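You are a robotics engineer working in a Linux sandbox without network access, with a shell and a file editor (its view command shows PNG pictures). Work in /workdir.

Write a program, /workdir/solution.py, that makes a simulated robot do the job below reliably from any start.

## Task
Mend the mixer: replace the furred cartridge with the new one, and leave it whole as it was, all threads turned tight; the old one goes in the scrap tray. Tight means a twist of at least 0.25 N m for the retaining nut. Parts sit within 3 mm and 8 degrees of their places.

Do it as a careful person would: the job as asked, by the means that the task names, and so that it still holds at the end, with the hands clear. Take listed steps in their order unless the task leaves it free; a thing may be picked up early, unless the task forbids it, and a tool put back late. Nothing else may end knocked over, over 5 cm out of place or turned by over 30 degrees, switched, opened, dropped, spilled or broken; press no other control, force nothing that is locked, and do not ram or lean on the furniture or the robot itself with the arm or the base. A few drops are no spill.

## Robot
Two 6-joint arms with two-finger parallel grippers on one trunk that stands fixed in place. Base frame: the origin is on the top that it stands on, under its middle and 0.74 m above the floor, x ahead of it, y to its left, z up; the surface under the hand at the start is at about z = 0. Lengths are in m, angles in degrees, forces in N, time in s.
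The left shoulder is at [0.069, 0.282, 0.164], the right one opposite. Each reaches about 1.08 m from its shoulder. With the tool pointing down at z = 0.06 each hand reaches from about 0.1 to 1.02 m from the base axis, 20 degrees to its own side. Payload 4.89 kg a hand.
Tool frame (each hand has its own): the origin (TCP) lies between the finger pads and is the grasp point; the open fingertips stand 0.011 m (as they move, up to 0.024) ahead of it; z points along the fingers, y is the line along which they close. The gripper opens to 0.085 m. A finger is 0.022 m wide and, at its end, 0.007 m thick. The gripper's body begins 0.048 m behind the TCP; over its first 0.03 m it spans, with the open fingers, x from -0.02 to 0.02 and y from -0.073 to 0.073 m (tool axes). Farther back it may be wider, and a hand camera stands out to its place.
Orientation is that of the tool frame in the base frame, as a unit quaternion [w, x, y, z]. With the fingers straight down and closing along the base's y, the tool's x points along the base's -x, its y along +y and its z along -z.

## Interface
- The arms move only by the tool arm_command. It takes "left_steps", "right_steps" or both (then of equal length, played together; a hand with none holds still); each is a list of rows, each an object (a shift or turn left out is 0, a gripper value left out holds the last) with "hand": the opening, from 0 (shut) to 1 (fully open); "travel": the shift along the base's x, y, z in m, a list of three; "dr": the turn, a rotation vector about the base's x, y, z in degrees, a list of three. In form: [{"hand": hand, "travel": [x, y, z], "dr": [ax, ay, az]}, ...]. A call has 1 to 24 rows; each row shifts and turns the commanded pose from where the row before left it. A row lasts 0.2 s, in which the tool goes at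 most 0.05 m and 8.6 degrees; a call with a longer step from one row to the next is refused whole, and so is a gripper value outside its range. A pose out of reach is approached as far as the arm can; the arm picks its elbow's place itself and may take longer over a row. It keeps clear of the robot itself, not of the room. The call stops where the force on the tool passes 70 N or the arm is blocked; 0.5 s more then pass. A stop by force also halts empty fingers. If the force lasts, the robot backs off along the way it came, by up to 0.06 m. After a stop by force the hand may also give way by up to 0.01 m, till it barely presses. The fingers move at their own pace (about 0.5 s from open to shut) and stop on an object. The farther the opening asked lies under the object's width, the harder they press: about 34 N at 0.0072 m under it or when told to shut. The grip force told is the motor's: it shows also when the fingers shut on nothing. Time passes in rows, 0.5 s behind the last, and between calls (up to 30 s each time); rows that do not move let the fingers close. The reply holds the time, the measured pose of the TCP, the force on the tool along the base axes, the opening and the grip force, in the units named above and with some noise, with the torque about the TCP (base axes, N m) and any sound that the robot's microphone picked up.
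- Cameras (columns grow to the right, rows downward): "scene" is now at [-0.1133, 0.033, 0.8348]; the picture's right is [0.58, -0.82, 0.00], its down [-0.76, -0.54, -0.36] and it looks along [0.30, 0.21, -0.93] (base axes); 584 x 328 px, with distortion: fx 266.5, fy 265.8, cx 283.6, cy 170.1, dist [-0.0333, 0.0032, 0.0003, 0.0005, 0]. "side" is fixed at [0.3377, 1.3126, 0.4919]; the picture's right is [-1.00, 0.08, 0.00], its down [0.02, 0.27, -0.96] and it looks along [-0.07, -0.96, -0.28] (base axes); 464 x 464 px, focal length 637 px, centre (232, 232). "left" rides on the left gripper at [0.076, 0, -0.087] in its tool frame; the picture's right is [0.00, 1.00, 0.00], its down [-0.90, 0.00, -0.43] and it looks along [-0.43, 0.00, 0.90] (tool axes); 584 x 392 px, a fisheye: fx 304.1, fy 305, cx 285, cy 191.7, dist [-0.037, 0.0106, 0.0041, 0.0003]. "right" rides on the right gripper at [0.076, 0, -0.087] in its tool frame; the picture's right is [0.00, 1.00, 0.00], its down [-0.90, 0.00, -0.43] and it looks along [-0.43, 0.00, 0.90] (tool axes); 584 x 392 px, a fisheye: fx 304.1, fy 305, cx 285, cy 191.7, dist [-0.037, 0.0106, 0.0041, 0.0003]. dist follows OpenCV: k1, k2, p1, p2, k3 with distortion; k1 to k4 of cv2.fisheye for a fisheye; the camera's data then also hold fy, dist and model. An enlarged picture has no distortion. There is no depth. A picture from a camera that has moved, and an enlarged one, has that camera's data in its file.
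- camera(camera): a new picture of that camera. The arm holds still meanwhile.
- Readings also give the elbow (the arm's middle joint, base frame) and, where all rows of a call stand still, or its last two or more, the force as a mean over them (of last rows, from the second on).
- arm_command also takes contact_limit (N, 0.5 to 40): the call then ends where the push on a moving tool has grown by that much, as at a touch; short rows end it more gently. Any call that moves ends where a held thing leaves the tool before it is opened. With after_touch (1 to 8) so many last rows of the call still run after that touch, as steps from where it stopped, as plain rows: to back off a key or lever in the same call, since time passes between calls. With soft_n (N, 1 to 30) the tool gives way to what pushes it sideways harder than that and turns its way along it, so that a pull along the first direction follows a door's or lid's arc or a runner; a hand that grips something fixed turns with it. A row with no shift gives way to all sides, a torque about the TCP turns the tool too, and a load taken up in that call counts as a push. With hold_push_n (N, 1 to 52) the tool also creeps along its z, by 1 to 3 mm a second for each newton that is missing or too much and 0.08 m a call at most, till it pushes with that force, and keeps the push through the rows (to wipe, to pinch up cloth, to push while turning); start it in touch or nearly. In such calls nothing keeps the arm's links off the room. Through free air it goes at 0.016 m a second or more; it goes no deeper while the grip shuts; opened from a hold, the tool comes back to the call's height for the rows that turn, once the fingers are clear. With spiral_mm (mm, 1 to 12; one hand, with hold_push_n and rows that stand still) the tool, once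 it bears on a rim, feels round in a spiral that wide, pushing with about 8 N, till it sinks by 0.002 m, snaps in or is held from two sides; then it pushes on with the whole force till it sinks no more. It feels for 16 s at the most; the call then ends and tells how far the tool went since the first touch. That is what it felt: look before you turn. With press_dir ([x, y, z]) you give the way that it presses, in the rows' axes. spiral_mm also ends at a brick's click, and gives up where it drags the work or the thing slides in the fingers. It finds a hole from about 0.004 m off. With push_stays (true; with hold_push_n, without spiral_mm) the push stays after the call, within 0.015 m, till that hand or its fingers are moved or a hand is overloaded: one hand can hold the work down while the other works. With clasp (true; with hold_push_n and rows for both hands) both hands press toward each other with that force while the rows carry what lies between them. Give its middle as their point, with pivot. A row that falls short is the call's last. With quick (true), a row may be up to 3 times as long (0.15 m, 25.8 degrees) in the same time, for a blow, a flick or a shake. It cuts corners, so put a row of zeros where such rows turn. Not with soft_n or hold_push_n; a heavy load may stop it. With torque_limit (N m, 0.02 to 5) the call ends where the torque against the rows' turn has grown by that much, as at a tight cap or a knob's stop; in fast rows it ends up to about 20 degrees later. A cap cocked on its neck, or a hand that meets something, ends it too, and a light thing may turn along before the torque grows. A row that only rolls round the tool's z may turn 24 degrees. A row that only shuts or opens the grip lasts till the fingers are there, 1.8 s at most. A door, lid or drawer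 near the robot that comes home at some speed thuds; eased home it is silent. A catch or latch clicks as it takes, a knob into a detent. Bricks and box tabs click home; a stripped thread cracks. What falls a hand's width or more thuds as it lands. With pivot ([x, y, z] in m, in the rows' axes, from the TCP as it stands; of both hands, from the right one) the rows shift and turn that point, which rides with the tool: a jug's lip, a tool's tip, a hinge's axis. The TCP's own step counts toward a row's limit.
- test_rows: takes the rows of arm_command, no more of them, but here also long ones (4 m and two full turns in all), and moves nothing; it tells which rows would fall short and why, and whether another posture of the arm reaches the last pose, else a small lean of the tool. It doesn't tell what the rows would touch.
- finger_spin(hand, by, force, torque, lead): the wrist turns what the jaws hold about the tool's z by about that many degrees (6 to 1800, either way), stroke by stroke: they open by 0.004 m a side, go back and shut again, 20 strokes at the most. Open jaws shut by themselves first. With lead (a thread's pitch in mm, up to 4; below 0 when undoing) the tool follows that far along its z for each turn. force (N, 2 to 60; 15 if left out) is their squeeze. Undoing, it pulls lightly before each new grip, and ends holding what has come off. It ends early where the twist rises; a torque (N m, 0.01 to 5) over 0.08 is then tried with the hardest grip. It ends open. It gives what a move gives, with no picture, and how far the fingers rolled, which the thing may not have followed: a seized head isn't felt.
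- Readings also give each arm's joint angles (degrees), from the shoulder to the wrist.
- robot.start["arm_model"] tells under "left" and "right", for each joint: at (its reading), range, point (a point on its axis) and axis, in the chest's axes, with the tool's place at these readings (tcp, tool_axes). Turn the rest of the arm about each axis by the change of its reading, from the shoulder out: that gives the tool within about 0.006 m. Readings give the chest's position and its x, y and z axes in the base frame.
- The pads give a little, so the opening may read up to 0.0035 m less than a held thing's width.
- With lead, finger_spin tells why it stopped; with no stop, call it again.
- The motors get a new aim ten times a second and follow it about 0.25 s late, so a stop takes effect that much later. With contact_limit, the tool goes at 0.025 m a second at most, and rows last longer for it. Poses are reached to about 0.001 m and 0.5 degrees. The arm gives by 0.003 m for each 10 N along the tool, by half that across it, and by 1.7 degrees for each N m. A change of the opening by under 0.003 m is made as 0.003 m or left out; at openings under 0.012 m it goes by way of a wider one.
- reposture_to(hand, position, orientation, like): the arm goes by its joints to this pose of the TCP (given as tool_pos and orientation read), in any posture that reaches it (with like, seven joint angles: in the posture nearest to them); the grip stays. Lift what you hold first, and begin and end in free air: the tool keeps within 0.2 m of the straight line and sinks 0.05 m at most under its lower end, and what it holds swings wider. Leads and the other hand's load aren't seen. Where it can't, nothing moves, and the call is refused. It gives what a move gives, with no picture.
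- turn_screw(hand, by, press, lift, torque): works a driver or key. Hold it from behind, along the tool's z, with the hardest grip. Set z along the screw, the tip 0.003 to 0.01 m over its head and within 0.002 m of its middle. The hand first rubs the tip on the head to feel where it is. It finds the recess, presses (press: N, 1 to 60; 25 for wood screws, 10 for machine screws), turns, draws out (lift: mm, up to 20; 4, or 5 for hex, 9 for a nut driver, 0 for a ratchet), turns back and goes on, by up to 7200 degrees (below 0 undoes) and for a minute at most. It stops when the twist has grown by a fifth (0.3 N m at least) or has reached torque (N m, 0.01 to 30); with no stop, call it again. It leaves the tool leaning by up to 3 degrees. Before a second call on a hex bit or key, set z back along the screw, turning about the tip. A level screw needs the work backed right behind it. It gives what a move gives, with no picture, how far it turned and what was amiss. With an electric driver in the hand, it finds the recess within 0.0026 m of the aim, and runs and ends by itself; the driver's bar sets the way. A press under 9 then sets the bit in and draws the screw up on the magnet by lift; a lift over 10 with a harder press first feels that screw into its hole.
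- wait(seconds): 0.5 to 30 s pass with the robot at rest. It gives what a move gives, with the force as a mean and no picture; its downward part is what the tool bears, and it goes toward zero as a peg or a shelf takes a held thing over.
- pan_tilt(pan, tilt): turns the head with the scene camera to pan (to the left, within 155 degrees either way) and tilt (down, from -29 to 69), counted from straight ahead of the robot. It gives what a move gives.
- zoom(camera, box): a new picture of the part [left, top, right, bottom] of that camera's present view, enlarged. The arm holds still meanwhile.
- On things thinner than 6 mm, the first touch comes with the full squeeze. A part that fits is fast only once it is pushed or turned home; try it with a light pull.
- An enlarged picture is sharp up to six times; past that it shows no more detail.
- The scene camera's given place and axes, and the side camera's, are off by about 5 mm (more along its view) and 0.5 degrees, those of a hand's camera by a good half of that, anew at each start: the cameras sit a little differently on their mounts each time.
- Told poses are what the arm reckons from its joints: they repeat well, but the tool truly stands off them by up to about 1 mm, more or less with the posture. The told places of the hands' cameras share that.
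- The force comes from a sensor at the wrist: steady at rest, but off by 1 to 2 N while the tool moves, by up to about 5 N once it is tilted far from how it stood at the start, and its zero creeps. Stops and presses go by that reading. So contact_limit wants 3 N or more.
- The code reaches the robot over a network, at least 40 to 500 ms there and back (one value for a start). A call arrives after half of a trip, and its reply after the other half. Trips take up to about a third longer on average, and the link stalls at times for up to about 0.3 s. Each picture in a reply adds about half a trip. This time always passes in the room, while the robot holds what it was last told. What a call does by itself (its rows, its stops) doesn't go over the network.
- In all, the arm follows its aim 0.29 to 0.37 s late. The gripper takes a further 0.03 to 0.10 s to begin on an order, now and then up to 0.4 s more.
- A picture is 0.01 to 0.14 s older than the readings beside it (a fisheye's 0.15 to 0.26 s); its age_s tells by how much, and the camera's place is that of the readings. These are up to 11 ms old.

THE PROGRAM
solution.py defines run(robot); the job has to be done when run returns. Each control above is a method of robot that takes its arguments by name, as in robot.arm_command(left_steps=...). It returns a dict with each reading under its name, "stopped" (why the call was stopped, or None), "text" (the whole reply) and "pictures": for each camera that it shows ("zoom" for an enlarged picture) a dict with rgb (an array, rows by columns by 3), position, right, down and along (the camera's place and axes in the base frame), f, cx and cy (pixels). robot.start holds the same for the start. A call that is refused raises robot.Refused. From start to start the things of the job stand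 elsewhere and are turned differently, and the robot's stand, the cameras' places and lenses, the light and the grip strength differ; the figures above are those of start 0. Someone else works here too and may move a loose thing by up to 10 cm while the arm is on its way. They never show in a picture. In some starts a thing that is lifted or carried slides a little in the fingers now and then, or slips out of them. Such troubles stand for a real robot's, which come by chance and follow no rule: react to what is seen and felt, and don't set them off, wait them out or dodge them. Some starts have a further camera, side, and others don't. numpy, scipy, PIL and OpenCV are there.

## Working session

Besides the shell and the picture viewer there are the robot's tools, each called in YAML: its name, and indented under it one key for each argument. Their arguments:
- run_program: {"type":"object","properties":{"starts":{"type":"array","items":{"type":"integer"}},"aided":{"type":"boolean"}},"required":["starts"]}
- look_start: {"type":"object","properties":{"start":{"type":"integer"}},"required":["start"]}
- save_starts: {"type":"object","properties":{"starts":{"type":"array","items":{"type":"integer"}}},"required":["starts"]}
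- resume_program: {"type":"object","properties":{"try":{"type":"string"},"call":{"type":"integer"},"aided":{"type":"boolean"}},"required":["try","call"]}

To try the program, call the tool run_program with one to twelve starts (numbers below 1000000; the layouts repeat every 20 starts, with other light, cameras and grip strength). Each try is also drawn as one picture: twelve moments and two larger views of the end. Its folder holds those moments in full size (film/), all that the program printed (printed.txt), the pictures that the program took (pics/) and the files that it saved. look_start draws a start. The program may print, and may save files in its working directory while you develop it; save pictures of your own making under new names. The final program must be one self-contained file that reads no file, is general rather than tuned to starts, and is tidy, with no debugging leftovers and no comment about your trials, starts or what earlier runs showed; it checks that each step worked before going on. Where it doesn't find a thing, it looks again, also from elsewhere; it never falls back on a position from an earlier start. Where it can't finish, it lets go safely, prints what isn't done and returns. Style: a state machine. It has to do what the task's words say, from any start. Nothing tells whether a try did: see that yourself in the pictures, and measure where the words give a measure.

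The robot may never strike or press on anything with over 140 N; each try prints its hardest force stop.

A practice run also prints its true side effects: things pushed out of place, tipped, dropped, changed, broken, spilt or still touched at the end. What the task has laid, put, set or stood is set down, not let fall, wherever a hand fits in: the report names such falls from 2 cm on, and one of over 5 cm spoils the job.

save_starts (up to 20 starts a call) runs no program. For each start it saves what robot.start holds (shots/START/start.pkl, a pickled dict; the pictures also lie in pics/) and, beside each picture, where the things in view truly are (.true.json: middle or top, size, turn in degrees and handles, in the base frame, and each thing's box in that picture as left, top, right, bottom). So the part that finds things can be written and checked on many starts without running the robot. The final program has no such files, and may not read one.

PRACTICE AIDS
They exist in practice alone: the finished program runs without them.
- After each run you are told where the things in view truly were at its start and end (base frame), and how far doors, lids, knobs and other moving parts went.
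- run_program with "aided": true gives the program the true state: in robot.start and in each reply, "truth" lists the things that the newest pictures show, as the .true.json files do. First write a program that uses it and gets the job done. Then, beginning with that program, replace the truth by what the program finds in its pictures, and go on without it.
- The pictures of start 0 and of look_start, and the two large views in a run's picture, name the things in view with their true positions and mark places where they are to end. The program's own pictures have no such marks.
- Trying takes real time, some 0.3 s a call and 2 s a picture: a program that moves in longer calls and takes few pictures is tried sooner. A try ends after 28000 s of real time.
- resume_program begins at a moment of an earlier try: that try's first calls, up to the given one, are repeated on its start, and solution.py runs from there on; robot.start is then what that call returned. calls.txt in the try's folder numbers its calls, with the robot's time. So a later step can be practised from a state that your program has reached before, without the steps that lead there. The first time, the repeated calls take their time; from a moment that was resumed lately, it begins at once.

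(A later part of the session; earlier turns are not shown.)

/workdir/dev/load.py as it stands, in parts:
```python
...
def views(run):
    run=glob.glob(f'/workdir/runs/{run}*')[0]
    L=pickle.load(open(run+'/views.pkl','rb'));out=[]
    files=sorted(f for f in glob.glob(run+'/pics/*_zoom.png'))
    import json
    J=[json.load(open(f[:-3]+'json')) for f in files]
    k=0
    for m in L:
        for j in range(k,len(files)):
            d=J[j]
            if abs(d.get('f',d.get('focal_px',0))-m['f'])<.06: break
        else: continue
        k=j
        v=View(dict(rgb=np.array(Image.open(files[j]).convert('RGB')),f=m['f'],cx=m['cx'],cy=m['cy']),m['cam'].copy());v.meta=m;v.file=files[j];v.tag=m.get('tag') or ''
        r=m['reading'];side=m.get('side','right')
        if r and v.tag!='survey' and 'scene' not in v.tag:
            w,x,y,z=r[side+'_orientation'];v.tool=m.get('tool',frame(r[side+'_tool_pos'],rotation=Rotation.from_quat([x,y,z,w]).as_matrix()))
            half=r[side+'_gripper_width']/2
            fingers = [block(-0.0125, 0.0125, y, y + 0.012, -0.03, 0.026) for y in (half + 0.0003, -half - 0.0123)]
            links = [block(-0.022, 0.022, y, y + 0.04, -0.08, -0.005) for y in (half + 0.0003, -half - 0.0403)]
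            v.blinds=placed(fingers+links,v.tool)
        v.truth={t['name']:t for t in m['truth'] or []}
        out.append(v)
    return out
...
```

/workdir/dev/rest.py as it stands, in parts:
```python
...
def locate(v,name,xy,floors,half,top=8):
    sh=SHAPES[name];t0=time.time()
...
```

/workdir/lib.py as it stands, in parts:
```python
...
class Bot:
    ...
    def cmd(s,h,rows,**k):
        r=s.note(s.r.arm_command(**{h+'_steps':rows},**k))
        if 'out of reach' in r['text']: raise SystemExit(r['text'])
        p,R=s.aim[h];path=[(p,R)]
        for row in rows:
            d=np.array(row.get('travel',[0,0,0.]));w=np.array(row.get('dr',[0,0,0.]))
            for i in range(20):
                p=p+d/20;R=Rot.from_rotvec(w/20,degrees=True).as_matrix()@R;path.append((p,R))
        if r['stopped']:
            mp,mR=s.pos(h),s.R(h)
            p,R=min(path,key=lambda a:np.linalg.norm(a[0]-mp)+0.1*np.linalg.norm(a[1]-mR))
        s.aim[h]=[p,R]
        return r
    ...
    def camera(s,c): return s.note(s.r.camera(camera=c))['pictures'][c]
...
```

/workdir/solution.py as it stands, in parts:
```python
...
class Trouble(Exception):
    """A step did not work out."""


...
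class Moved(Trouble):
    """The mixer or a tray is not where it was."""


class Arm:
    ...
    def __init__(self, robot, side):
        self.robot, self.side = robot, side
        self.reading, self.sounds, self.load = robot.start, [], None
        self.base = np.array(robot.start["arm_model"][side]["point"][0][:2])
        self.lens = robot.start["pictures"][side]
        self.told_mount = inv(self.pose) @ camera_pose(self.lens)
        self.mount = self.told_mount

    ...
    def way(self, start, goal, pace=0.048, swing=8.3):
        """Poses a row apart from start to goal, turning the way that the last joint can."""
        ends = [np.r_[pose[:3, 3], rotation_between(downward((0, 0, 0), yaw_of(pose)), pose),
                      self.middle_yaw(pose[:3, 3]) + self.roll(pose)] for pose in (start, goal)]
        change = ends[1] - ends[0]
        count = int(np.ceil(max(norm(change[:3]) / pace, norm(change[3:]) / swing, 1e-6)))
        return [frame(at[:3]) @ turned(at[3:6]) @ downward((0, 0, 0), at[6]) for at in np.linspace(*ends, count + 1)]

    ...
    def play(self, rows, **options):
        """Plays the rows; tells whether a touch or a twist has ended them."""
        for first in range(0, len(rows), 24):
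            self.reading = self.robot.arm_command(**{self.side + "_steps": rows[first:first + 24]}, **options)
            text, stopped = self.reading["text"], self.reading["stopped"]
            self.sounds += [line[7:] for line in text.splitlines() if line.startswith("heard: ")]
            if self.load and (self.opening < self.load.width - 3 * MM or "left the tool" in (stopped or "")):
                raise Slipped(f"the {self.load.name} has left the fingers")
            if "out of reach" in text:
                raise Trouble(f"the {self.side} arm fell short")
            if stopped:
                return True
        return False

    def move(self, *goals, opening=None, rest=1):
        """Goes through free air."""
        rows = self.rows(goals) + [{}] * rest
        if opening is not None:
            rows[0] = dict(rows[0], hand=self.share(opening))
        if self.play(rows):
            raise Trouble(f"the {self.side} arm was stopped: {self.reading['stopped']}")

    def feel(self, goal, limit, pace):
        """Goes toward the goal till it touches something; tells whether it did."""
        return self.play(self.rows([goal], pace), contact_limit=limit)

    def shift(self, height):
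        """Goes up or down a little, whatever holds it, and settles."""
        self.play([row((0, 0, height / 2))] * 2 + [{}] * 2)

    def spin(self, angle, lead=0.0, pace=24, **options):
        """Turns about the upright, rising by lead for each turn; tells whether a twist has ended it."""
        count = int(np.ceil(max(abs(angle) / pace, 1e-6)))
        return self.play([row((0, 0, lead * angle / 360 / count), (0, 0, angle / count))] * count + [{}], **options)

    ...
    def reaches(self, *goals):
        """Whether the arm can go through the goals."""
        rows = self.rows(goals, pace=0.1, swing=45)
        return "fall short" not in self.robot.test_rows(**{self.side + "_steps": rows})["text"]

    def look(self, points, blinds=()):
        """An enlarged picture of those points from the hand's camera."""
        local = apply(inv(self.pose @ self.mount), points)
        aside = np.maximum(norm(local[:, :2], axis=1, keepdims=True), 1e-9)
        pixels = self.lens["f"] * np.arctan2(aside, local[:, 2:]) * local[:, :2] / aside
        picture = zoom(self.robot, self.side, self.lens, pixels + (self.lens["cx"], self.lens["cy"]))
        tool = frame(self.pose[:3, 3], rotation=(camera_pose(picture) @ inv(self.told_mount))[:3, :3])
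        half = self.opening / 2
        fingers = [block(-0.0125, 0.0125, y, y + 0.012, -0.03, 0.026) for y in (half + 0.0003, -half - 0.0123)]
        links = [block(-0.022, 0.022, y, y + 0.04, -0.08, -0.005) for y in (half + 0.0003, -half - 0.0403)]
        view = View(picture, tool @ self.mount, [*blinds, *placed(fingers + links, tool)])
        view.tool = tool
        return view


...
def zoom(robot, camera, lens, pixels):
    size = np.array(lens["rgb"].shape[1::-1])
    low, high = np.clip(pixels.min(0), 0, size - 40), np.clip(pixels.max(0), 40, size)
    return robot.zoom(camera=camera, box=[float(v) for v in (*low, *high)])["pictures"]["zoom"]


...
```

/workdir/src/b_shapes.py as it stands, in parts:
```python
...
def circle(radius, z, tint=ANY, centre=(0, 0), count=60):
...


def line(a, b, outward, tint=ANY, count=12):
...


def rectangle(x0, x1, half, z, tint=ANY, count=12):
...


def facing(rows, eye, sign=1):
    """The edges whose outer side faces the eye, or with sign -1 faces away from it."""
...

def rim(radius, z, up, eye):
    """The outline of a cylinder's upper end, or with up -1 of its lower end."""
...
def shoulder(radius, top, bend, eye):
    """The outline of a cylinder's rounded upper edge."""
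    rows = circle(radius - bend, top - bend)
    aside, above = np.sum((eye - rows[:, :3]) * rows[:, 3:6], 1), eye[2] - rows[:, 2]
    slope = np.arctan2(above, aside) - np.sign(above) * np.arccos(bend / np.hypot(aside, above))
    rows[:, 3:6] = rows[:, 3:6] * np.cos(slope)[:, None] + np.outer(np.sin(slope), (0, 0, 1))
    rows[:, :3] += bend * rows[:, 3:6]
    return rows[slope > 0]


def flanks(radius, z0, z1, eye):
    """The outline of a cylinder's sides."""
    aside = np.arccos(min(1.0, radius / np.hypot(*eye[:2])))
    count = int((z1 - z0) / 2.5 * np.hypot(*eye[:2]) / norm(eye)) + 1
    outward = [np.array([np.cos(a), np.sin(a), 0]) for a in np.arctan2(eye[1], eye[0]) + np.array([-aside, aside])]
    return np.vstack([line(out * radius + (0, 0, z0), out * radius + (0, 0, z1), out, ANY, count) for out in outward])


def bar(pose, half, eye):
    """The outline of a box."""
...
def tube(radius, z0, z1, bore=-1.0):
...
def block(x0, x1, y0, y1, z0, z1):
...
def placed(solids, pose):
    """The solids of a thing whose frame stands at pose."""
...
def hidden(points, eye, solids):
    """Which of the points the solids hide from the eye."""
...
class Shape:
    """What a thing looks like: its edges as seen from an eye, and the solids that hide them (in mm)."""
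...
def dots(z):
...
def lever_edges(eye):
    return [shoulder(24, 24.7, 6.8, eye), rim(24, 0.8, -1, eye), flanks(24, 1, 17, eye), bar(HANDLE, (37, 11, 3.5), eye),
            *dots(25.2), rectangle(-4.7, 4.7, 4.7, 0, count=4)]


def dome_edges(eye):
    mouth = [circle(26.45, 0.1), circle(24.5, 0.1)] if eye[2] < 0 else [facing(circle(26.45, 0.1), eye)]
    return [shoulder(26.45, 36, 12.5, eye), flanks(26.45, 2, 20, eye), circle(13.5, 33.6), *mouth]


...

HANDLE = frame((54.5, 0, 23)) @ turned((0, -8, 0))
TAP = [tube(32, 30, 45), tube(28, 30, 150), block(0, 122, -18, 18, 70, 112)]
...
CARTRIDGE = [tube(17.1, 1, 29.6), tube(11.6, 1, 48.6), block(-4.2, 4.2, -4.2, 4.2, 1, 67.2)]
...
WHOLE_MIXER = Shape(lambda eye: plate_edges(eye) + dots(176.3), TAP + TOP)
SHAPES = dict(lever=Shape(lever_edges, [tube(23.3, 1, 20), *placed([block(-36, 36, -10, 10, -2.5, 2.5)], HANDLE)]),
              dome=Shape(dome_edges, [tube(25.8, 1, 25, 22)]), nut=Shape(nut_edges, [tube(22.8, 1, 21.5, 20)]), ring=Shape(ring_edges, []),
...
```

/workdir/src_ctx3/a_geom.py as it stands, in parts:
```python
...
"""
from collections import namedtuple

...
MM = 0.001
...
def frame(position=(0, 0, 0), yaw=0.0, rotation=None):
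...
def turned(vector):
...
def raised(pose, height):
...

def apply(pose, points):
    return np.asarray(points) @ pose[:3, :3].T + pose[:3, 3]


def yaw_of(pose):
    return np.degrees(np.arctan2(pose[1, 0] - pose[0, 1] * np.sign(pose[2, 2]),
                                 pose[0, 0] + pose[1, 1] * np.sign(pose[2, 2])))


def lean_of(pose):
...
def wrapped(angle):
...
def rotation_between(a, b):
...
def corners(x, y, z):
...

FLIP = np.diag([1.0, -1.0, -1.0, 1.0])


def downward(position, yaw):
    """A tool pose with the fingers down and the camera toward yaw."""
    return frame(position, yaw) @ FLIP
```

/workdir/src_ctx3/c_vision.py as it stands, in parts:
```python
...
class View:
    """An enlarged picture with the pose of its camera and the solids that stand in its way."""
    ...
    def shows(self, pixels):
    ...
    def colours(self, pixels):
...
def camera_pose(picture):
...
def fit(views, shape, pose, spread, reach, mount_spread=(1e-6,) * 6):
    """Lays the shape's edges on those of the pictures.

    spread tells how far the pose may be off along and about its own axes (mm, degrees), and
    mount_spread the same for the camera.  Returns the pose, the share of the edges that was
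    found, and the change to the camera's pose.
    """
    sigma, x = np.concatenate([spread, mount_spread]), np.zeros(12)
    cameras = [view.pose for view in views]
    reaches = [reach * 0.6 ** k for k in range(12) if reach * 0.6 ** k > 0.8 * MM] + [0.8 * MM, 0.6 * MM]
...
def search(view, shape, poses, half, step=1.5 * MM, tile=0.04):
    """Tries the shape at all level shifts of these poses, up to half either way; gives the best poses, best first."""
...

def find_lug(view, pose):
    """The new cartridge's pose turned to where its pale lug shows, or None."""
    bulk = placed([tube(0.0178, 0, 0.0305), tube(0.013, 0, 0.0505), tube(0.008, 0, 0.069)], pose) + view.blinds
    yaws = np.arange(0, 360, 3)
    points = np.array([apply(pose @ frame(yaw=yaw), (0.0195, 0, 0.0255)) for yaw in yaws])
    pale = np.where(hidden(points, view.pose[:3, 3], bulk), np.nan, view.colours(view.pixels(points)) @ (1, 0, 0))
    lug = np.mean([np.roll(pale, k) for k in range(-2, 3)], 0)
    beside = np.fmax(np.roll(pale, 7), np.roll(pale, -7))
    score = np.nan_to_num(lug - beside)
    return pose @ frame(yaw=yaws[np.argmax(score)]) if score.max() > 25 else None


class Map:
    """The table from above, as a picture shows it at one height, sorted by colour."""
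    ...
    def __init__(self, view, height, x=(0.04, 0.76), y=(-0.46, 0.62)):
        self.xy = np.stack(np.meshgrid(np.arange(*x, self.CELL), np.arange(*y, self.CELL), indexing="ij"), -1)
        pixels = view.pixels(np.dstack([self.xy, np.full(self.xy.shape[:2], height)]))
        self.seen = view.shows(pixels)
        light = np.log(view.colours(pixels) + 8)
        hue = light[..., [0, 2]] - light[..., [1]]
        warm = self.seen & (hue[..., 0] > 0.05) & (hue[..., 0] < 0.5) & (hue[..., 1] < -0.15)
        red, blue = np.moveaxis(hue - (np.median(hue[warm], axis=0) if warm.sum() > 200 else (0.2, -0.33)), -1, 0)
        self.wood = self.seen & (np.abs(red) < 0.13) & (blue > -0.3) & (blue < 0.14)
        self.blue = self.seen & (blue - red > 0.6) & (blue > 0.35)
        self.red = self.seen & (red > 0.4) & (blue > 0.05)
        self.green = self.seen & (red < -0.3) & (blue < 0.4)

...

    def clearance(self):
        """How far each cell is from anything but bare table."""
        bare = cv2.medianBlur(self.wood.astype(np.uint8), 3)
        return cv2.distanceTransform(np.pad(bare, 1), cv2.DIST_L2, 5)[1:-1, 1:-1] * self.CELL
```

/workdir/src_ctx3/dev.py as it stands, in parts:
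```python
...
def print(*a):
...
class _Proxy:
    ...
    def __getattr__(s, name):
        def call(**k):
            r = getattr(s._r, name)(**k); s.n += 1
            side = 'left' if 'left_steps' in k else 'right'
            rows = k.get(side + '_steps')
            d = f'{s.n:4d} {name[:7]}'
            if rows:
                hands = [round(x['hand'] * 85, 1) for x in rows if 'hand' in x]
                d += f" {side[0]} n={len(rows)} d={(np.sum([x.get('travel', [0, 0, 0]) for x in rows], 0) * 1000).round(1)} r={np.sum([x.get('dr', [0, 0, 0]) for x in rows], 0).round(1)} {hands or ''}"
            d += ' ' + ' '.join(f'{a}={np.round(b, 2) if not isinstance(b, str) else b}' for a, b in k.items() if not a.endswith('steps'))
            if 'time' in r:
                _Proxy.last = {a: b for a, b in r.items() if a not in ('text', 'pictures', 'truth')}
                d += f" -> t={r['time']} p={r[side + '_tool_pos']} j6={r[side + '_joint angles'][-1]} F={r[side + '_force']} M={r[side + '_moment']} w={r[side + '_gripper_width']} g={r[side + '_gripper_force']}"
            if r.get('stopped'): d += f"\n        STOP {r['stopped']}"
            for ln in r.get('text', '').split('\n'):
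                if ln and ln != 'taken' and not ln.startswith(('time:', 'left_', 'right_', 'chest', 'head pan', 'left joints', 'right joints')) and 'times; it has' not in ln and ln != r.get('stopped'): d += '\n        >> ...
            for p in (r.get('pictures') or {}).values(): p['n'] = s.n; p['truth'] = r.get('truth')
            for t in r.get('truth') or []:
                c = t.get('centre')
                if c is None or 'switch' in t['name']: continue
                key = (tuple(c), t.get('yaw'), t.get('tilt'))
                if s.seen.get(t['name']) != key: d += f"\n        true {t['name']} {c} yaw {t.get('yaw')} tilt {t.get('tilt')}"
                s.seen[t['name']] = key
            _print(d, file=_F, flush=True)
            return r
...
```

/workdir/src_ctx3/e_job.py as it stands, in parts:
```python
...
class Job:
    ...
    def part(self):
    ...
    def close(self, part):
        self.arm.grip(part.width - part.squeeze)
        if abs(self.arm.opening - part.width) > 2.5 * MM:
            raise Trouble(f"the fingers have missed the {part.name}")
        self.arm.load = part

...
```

```bash
cd /workdir; python3 - <<'E'
s=open('src/b_shapes.py').read()
s=s.replace('''    return [shoulder(24, 24.7, 6.8, eye), rim(24, 0.8, -1, eye), flanks(24, 1, 17, eye), bar(HANDLE, (37, 11, 3.5), eye),
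            *dots(25.2), rectangle(-4.7, 4.7, 4.7, 0, count=4)]''','''    return [shoulder(23.95, 24.2, 6.2, eye), rim(23.95, 2, -1, eye), flanks(23.95, 2, 17, eye),
            bar(HANDLE, (36.3, 10.9, 3.1), eye), *dots(25.1), rectangle(-4.9, 4.9, 4.9, 0, count=4)]''')
s=s.replace('''    mouth = [circle(26.45, 0.1), circle(24.5, 0.1)] if eye[2] < 0 else [facing(circle(26.45, 0.1), eye)]
    return [shoulder(26.45, 36, 12.5, eye), flanks(26.45, 2, 20, eye), circle(13.5, 33.6), *mouth]''','''    from_below = [circle(26.25, -0.7), circle(24.65, -0.7), circle(13.5, 29.6)]
    from_above = [facing(circle(26.45, 0.1), eye), circle(13.5, 33.6)]
    return [shoulder(26.45, 36, 12.5, eye), flanks(26.45, 2, 20, eye), *(from_below if eye[2] < 0 else from_above)]''')
s=s.replace('HANDLE = frame((54.5, 0, 23))','HANDLE = frame((54.5, 0, 23.35))').replace('[tube(23.3, 1, 20), *placed([block(-36, 36, -10, 10, -2.5, 2.5)], HANDLE)]','[tube(23.3, 1.2, 20), *placed([block(-35, 35, -10, 10, -2.3, 2.3)], HANDLE)]')
s=s.replace("aside = np.arccos(min(1.0, radius / np.hypot(*eye[:2])))","aside = np.arccos(radius / max(radius, np.hypot(*eye[:2])))")
s=s.replace("np.arccos(bend / np.hypot(aside, above))","np.arccos(bend / np.maximum(bend, np.hypot(aside, above)))")
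i=s.index('SHAPES = dict(')
s=s[:i]+'''LUGGED = Shape(lugged_edges, CARTRIDGE)
LEVER_SOLIDS = [tube(23.3, 1.2, 20), *placed([block(-35, 35, -10, 10, -2.3, 2.3)], HANDLE)]


# ----------------------------------------------------------------------------- the parts

FINGERTIP = 0.023   # how far the fingertips stand ahead of the TCP
LEEWAY = 0.016      # how much wider than a part the fingers open

# The tool's pose in the part's frame, the width between the fingers, how awkward the grasp is, and
# the turns about the part's axis at which the other hand can take the part over.
Grasp = namedtuple("Grasp", "pose width cost turns")


def pinches(point, width, pitches, turns=(), rolls=(0,)):
    """Grasps across a point of a part (in mm), from these directions and to several depths."""
    return [Grasp(frame(np.array(point) * MM) @ turned((roll, 0, 0)) @ turned((0, pitch, 0))
                  @ downward((0, 0, FINGERTIP - depth * MM), 0), width * MM, (8 - depth) / 40, turns)
            for roll in rolls for pitch in pitches for depth in (8, 5, 2, -1)]


def attitudes(leans, step):
    """The ways in which a round part may come to rest."""
    return [frame(yaw=yaw) @ turned((0, lean, 0)) for lean in leans for yaw in range(0, 360, step if lean % 180 else 360)]


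class Part:
    """A part of the mixer, given in mm.  Its seat counts from the table, the other heights from its underside.

    grasp is how it is held for fitting; rests are the ways in which it may lie after a slip, and
    pinches the grasps that take it from there.
    """

    def __init__(self, name, shape, radius, height, seat, width, grip, rests, pinches, squeeze=10, handle=()):
        self.name, self.shape, self.rests, self.pinches = name, shape, rests, pinches
        self.radius, self.height, self.seat, self.squeeze = MM * np.array([radius, height, seat, squeeze])
        self.grasp = Grasp(downward((0, 0, grip * MM), 0), width * MM, 0, ())
        self.box = MM * corners((-radius, radius), (-radius, radius), (0, height))
        self.outline = np.vstack([self.box, MM * np.reshape(handle, (-1, 3))])
        self.middle = (self.outline.min(0) + self.outline.max(0)) / 2

    def prism(self, pose):
        length, _, height = self.outline.max(0)
        return Prism(pose, 0, length - self.radius, 0, self.radius, pose[2, 3] + height)

    def resting(self, attitude, place):
        """Its pose in that attitude, with its middle over the place and its lowest point at the place's height."""
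        return frame(place - np.r_[apply(attitude, self.middle)[:2], apply(attitude, self.outline)[:, 2].min()]) @ attitude


FROM_ABOVE, FROM_BELOW = (0, 15, -15, 30, -30), (180, 165, 195, 150, 210)
LEVER = Part("lever", Shape(lever_edges, LEVER_SOLIDS), radius=24, height=25, seat=151, width=48, grip=25.6,
             handle=corners((46, 69, 92), (-11, 11), (25,)).tolist() + corners((92,), (-11, 11), (32,)).tolist(),
             rests=[frame(yaw=yaw) @ turned((roll, 0, 0)) @ turned((0, 4 * (abs(roll) > 90), 0))
                    for roll in (0, 30, -30, 90, -90, 150, -150, 180) for yaw in range(0, 360, 8)],
             pinches=(pinches((50, 0, 22.7), 22, FROM_ABOVE[:3] + FROM_BELOW[:3], (0,), rolls=(0, 180))
                      + pinches((50, 0, 22.7), 7, (8, 188), (0,), rolls=(90, -90))))
DOME = Part("dome", Shape(dome_edges, [tube(25.8, 1, 25, 22)]), radius=26, height=33, seat=115, width=52, grip=28,
            rests=attitudes((0, 25, 45, 155, 180), 30), pinches=pinches((0, 0, 13), 52, FROM_ABOVE + FROM_BELOW, (90, -90)))
NUT = Part("nut", Shape(nut_edges, [tube(22.8, 1, 21.5, 20)]), radius=24, height=22, seat=119, width=47, grip=24,
           rests=attitudes((0, 25, 45, 155, 180), 30), pinches=pinches((0, 0, 11), 47, FROM_ABOVE + FROM_BELOW, (90, -90)))
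RING = Part("ring", Shape(ring_edges, []), radius=17, height=8, seat=129, width=33, grip=24.5, squeeze=5,
            rests=attitudes((0, 25, 45), 30), pinches=pinches((0, 0, 4), 33, FROM_ABOVE))
OLD, NEW = (Part(name, Shape(edges, CARTRIDGE), radius=18, height=68, seat=99, width=24, grip=57, squeeze=5,
                 rests=attitudes((0, 25, 50, 70, 90), 15),
                 pinches=pinches((0, 0, 42), 24, FROM_ABOVE) + pinches((0, 0, 13), 35, (75, 90, 105, 120, -120), (0, 180)))
            for name, edges in (("old cartridge", old_edges), ("new cartridge", new_edges)))


'''
open('src/b_shapes.py','w').write(s)

s=open('src/a_geom.py').read()
s=s.replace('''def yaw_of(pose):
    return np.degrees(np.arctan2(pose[1, 0] - pose[0, 1] * np.sign(pose[2, 2]),
                                 pose[0, 0] + pose[1, 1] * np.sign(pose[2, 2])))
''','''def yaw_of(pose):
    """The turn about the upright of a standing part, or of a tool that points down or sideways."""
    up = 1 if pose[2, 2] > 0.5 else -1
    return np.degrees(np.arctan2(pose[1, 0] - up * pose[0, 1], pose[0, 0] + up * pose[1, 1]))
''')
s=s.replace('''def apply(pose''','''def backed(pose, distance):
    """A tool pose drawn back along the fingers."""
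    return pose @ frame((0, 0, -distance))


def level(pose, height):
    return frame([*pose[:2, 3], height], yaw_of(pose))


def apply(pose''')
s=s.replace('''FLIP = np.diag([1.0, -1.0, -1.0, 1.0])


''','').replace('frame(position, yaw) @ FLIP','frame(position, yaw) @ np.diag([1.0, -1.0, -1.0, 1.0])')
s=s.replace('from collections import namedtuple','from collections import Counter, namedtuple')
open('src/a_geom.py','w').write(s)

s=open('src/c_vision.py').read()
s=s.replace('''def find_lug(''','''def locate(views, part, places):
    """The pose of a part that lies near one of the places, in whatever attitude, and how well it fits."""
    spread, found = (6, 6, 6, 8, 8, 8 if part is LEVER else 0.01), []
    poses = [part.resting(attitude, place) for attitude in part.rests for place in places]
    for view in views:
        for _, pose in search(view, part.shape, poses, 0.04, 2.5 * MM)[:8]:
            pose = fit([view], part.shape, pose, spread, 0.003)[0]
            found.append(fit(views, part.shape, pose, spread, 0.003)[:2])
    return max(found, key=lambda f: f[1])


def find_lug(''')
s=s.replace('''        self.seen = view.shows(pixels)
        light = np.log(view.colours(pixels) + 8)
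        hue = light[..., [0, 2]] - light[..., [1]]
''','''        self.seen, self.light = view.shows(pixels), np.log(view.colours(pixels) + 8)
        hue = self.light[..., [0, 2]] - self.light[..., [1]]
''').replace('''        self.xy = np.stack(np.meshgrid(np.arange(*x, self.CELL), np.arange(*y, self.CELL), indexing="ij"), -1)
        pixels = view.pixels(np.dstack([self.xy, np.full(self.xy.shape[:2], height)]))
''','''        self.points = np.stack(np.meshgrid(np.arange(*x, self.CELL), np.arange(*y, self.CELL), height, indexing="ij"), -1)[:, :, 0]
        self.xy, self.eye, pixels = self.points[..., :2], view.pose[:3, 3], view.pixels(self.points)
''')
i=s.index('    def clearance(self):')
s=s[:i]+'''    def distance_from(self, mask):
        return cv2.distanceTransform(np.pad(~mask, 1).astype(np.uint8), cv2.DIST_L2, 5)[1:-1, 1:-1] * self.CELL

    def clearance(self):
        """How far each cell is from anything but bare table."""
        return self.distance_from(cv2.medianBlur(self.wood.astype(np.uint8), 3) == 0)

    def changes(self, before, solids):
        """The places that look most unlike they did before, but for what the solids hide."""
        change = self.light - before.light
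        changed = self.seen & before.seen & (norm(change - np.median(change, axis=(0, 1)), axis=-1) > 0.3)
        changed[changed] = ~hidden(self.points[changed], self.eye, solids)
        weight, places = cv2.GaussianBlur(changed.astype(np.float32), (0, 0), 2.5), []
        while weight.max() > 0.15 and len(places) < 6:
            places.append(self.xy[np.unravel_index(np.argmax(weight), weight.shape)])
            weight[norm(self.xy - places[-1], axis=-1) < 0.04] = 0
        return places


class Prism(namedtuple("Prism", "pose x0 x1 half rounding top")):
    """Something that stands in the way: a rectangle with a rounded border, from the table up to top."""

    def distance(self, points):
        x, y, _ = np.moveaxis(apply(inv(self.pose), points), -1, 0)
        return np.hypot(x - np.clip(x, self.x0, self.x1), np.maximum(np.abs(y) - self.half, 0)) - self.rounding

    def tops(self, points, margin):
        return np.where(self.distance(points) < margin, self.top, 0)


class Skyline:
    """The big things at the back of the table, each taken to rise like the leaning leaflet."""
    SLOPE, TOP = 2.75, 0.28

    def __init__(self, table, unknown):
        big = cv2.morphologyEx(unknown.astype(np.uint8), cv2.MORPH_OPEN, np.ones((19, 19), np.uint8)) > 0
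        heights = big * np.minimum(self.SLOPE * Map.CELL * np.cumsum(big, 0), self.TOP)
        self.heights = cv2.dilate(heights, np.ones((11, 11), np.uint8))
        self.corner, self.room = table.xy[0, 0], table.distance_from(big)

    def tops(self, points, _margin):
        cells = np.clip(np.rint((points[:, :2] - self.corner) / Map.CELL).astype(int), 0, np.array(self.heights.shape) - 1)
        return self.heights[cells[:, 0], cells[:, 1]]


def shortfall(points, things, margin, gap=0.0):
    """How much higher the points have to be to keep that gap over the table and over all things within the margin."""
    return np.max(np.max([thing.tops(points, margin) for thing in things], 0) + gap - points[:, 2])


'''
open('src/c_vision.py','w').write(s)
E
cat > src/d_arm.py <<'E'
# ----------------------------------------------------------------------------- moving

class Trouble(Exception):
    """A step did not work out."""


class Moved(Trouble):
    """The mixer or a tray is not where it was."""


def row(shift=(0, 0, 0), turn=(0, 0, 0)):
    return {"travel": [float(v) for v in shift], "dr": [float(v) for v in turn]}


def zoom(robot, camera, lens, pixels):
    size = np.array(lens["rgb"].shape[1::-1])
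    low, high = np.clip(pixels.min(0), 0, size - 40), np.clip(pixels.max(0), 40, size)
    return robot.zoom(camera=camera, box=[float(v) for v in (*low, np.maximum(high, low + 40))[:2] + tuple(np.maximum(high, low + 40))])["pictures"]["zoom"]


def hand_points(opening):
    """Points on the fingers, their links, the gripper's body, the camera and the stem, in the tool's frame."""
    half, across = opening / 2, np.linspace(-1, 1, 3)
    return np.vstack([corners(0.011 * across, (-half - 0.008, -half, half, half + 0.008), (FINGERTIP, 0)),
                      corners(0.018 * across, (-half - 0.035, -half - 0.02, half + 0.02, half + 0.035), (-0.012,)),
                      corners(0.022 * across, np.linspace(-0.075, 0.075, 7), (-0.045,)),
                      corners((0.055, 0.08, 0.105), 0.03 * across, (-0.062,)),
                      corners(0.04 * across, 0.04 * across, (-0.078, -0.13, -0.19))])


class Arm:
    """One arm, with the part that it holds (load), how it took it (grasp) and the part's pose in the tool (held)."""
    STROKE = 0.085                                           # the gripper's widest opening
    STIFFNESS = 3300.0                                       # N to the metre along the tool
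    WRIST_BACK, WRIST_IN, WRIST_SIDE = 0.242, 0.1, 0.133     # from the TCP to the forearm's end

    def __init__(self, robot, side):
        self.robot, self.side, self.outward = robot, side, 1 if side == "left" else -1
        self.reading, self.sounds = robot.start, []
        self.load = self.grasp = self.held = None
        self.base = np.array(robot.start["arm_model"][side]["point"][0][:2])
        self.shoulder = np.r_[self.base, robot.start["chest position"][2]]
        self.lens = robot.start["pictures"][side]
        self.mount = self.told_mount = inv(self.pose) @ camera_pose(self.lens)

    @property
    def pose(self):
        w, x, y, z = self.reading[self.side + "_orientation"]
        return frame(self.reading[self.side + "_tool_pos"], rotation=Rotation.from_quat([x, y, z, w]).as_matrix())

    @property
    def height(self):
        return self.reading[self.side + "_tool_pos"][2]

    @property
    def push(self):
        """The upward force on the tool."""
        return self.reading[self.side + "_force"][2]

    @property
    def twist(self):
        return self.reading[self.side + "_moment"][2]

    @property
    def opening(self):
        return self.reading[self.side + "_gripper_width"]

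    # ---- geometry

    def heading(self, pose):
        """The yaw of the arm's plane with the tool at that pose."""
        x, y = backed(pose, self.WRIST_BACK)[:2, 3] - self.base
        return np.degrees(np.arctan2(y, x) + self.outward * np.arcsin(min(1.0, self.WRIST_SIDE / np.hypot(x, y))))

    def wrist(self, pose):
        """A frame at the tool's root: x leads to the next joint, y from there to the forearm's end."""
        across = frame(yaw=self.heading(pose))[:3, 1]
        inward = np.cross(across, pose[:3, 2])
        axes = np.array([inward / norm(inward), self.outward * across, (0, 0, 1)]).T
        return frame(backed(pose, self.WRIST_BACK)[:3, 3], rotation=axes)

    def roll(self, pose):
        """How far the last joint is from the middle of its range."""
        inward = self.wrist(pose)[:3, 0]
        return np.degrees(np.arctan2(inward @ pose[:3, 1], inward @ pose[:3, 0]))

    def hull(self, pose, opening):
        """Points on the hand and under the wrist."""
        return np.vstack([apply(pose, hand_points(opening)),
                          apply(self.wrist(pose), corners((0.06, 0.1, 0.14), (0, 0.06, 0.12, 0.18), (-0.042,)))])

    def spans(self, pose):
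        """Whether the pose is within the lengths of the links and the range of the last joint."""
        wrist = self.wrist(pose)
        return (norm(apply(wrist, (self.WRIST_IN, self.WRIST_SIDE, 0)) - self.shoulder) < 0.795
                and norm(wrist[:2, 3] - self.base) > 0.21 and abs(self.roll(pose)) < 165)

    def reaches(self, *goals):
        """Whether the arm can go through the goals."""
        rows = self.rows(goals, pace=0.1, swing=45)
        return "fall short" not in self.robot.test_rows(**{self.side + "_steps": rows})["text"]

    def way(self, start, goal, pace=0.048, swing=8.3):
        """Poses a row apart from start to goal, turning the way that the last joint can."""
        ends = []
        for pose in (start, goal):
            about = self.heading(pose) + 180 + self.roll(pose)
            yaw = about + wrapped(yaw_of(pose) - about)
            ends.append(np.r_[pose[:3, 3], rotation_between(downward((0, 0, 0), yaw), pose), yaw])
        change = ends[1] - ends[0]
        count = int(np.ceil(max(norm(change[:3]) / pace, np.hypot(norm(change[3:6]), abs(change[6])) * self.slack(ends) / swing, 1e-6)))
        return [frame(at[:3]) @ turned(at[3:6]) @ downward((0, 0, 0), at[6]) for at in np.linspace(*ends, count + 1)]

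    def slack(self, ends):
        return 1.0

    def rows(self, goals, pace=0.048, swing=8.3):
        poses = [self.pose]
        for goal in goals:
            poses += self.way(poses[-1], goal, pace, swing)[1:]
        return [row(b[:3, 3] - a[:3, 3], rotation_between(a, b)) for a, b in zip(poses, poses[1:])]

    # ---- motion

    def play(self, rows, **options):
        """Plays the rows; tells whether a touch or a twist has ended them."""
        for first in range(0, len(rows), 24):
            self.reading = self.robot.arm_command(**{self.side + "_steps": rows[first:first + 24]}, **options)
            text, stopped = self.reading["text"], self.reading["stopped"]
            self.sounds += [line for line in text.splitlines() if line.startswith("heard: ")]
            if self.load and (self.opening < self.grasp.width - 3 * MM or "left the tool" in (stopped or "")):
                name = self.load.name
                self.release()
                raise Trouble(f"the {name} has slipped from the fingers")
            if "out of reach" in text:
                raise Trouble(f"the {self.side} arm fell short")
            if stopped:
                return True
        return False

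    def move(self, *goals, opening=None, rest=0):
        """Goes through free air."""
        rows = self.rows(goals) + [{}] * rest
        if opening is not None:
            rows[0] = dict(rows[0], hand=self.share(opening))
        if self.play(rows):
            raise Trouble(f"the {self.side} arm was stopped: {self.reading['stopped']}")

    def rise_to(self, height):
        if self.height < height:
            self.move(raised(self.pose, height - self.height))

    def feel(self, goal, limit, pace):
        """Goes toward the goal till it touches something; tells whether it did."""
        return self.play(self.rows([goal], pace), contact_limit=limit)

    def shift(self, height):
        """Goes up or down a little, whatever holds it, and settles."""
        self.play([row((0, 0, height / 2))] * 2 + [{}] * 2)

    def spin(self, angle, lead=0.0, pace=24, **options):
        """Turns about the upright, rising by lead for each turn; tells whether a twist has ended it."""
        count = int(np.ceil(max(abs(angle) / pace, 1e-6)))
        return self.play([row((0, 0, lead * angle / 360 / count), (0, 0, angle / count))] * count + [{}], **options)

    # ---- fingers

    def share(self, opening):
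        return float(np.clip(opening / self.STROKE, 0, 1))

    def grip(self, opening):
        self.play([{"hand": self.share(opening)}])

    def close(self, part, grasp):
        self.grip(grasp.width - part.squeeze)
        if abs(self.opening - grasp.width) > 2.5 * MM:
            self.release()
            raise Trouble(f"the fingers have missed the {part.name}")
        self.load, self.grasp, self.held = part, grasp, inv(grasp.pose)

    def release(self):
        self.load = None
        self.grip(self.opening + LEEWAY)

    # ---- camera

    def look(self, points, blinds=()):
        """An enlarged picture of those points from the hand's camera."""
        local = apply(inv(self.pose @ self.mount), points)
        aside = np.maximum(norm(local[:, :2], axis=1, keepdims=True), 1e-9)
        pixels = self.lens["f"] * np.arctan2(aside, local[:, 2:]) * local[:, :2] / aside
        picture = zoom(self.robot, self.side, self.lens, pixels + (self.lens["cx"], self.lens["cy"]))
        tool = frame(self.pose[:3, 3], rotation=(camera_pose(picture) @ inv(self.told_mount))[:3, :3])
        half = self.opening / 2
        fingers = [block(-0.0125, 0.0125, y, y + 0.012, -0.03, 0.026) for y in (half + 0.0003, -half - 0.0123)]
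        links = [block(-0.022, 0.022, y, y + 0.04, -0.08, -0.005) for y in (half + 0.0003, -half - 0.0403)]
        return View(picture, tool @ self.mount, [*blinds, *placed(fingers + links, tool)])


E
python3 - <<'E'
s=open('/workdir/src/d_arm.py').read()
s=s.replace('''    low, high = np.clip(pixels.min(0), 0, size - 40), np.clip(pixels.max(0), 40, size)
    return robot.zoom(camera=camera, box=[float(v) for v in (*low, np.maximum(high, low + 40))[:2] + tuple(np.maximum(high, low + 40))])["pictures"]["zoom"]''','''    low = np.clip(pixels.min(0), 0, size - 40)
    high = np.clip(pixels.max(0), low + 40, size)
    return robot.zoom(camera=camera, box=[float(v) for v in (*low, *high)])["pictures"]["zoom"]''')
s=s.replace('''        change = ends[1] - ends[0]
        count = int(np.ceil(max(norm(change[:3]) / pace, np.hypot(norm(change[3:6]), abs(change[6])) * self.slack(ends) / swing, 1e-6)))
''','''        change = ends[1] - ends[0]
        count = int(np.ceil(max(norm(change[:3]) / pace, (norm(change[3:6]) + abs(change[6])) / swing, 1e-6)))
''').replace('''    def slack(self, ends):
        return 1.0

''','')
open('/workdir/src/d_arm.py','w').write(s)
import pickle
st=pickle.load(open('/workdir/shots/3/start.pkl','rb'))
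print([k for k in st]); print(st['arm_model']['right']['range'], st['arm_model']['right']['point'][:2], st['arm_model']['left']['range'])
E
```

```text
['stopped', 'text', 'time', 'left_tool_pos', 'left_orientation', 'left_force', 'left_moment', 'left_gripper_width', 'left_gripper_force', 'left_joint angles', 'left_elbow', 'right_tool_pos', 'right_orientation', 'right_force', 'right_moment', 'right_gripper_width', 'right_gripper_force', 'right_joint angles', 'right_elbow', 'chest position', 'chest axes', 'head pan, tilt', 'pictures', 'arm_model']
[[-170.0, 170.0], [-95.0, 112.0], [0.0, 0.0], [2.0, 164.0], [-66.0, 273.0], [-170.0, 170.0], [-175.0, 175.0]] [[0.06, -0.42, 0.0], [0.0092, -0.2917, 0.0]] [[-170.0, 170.0], [-95.0, 112.0], [0.0, 0.0], [2.0, 164.0], [-66.0, 273.0], [-170.0, 170.0], [-175.0, 175.0]]
```

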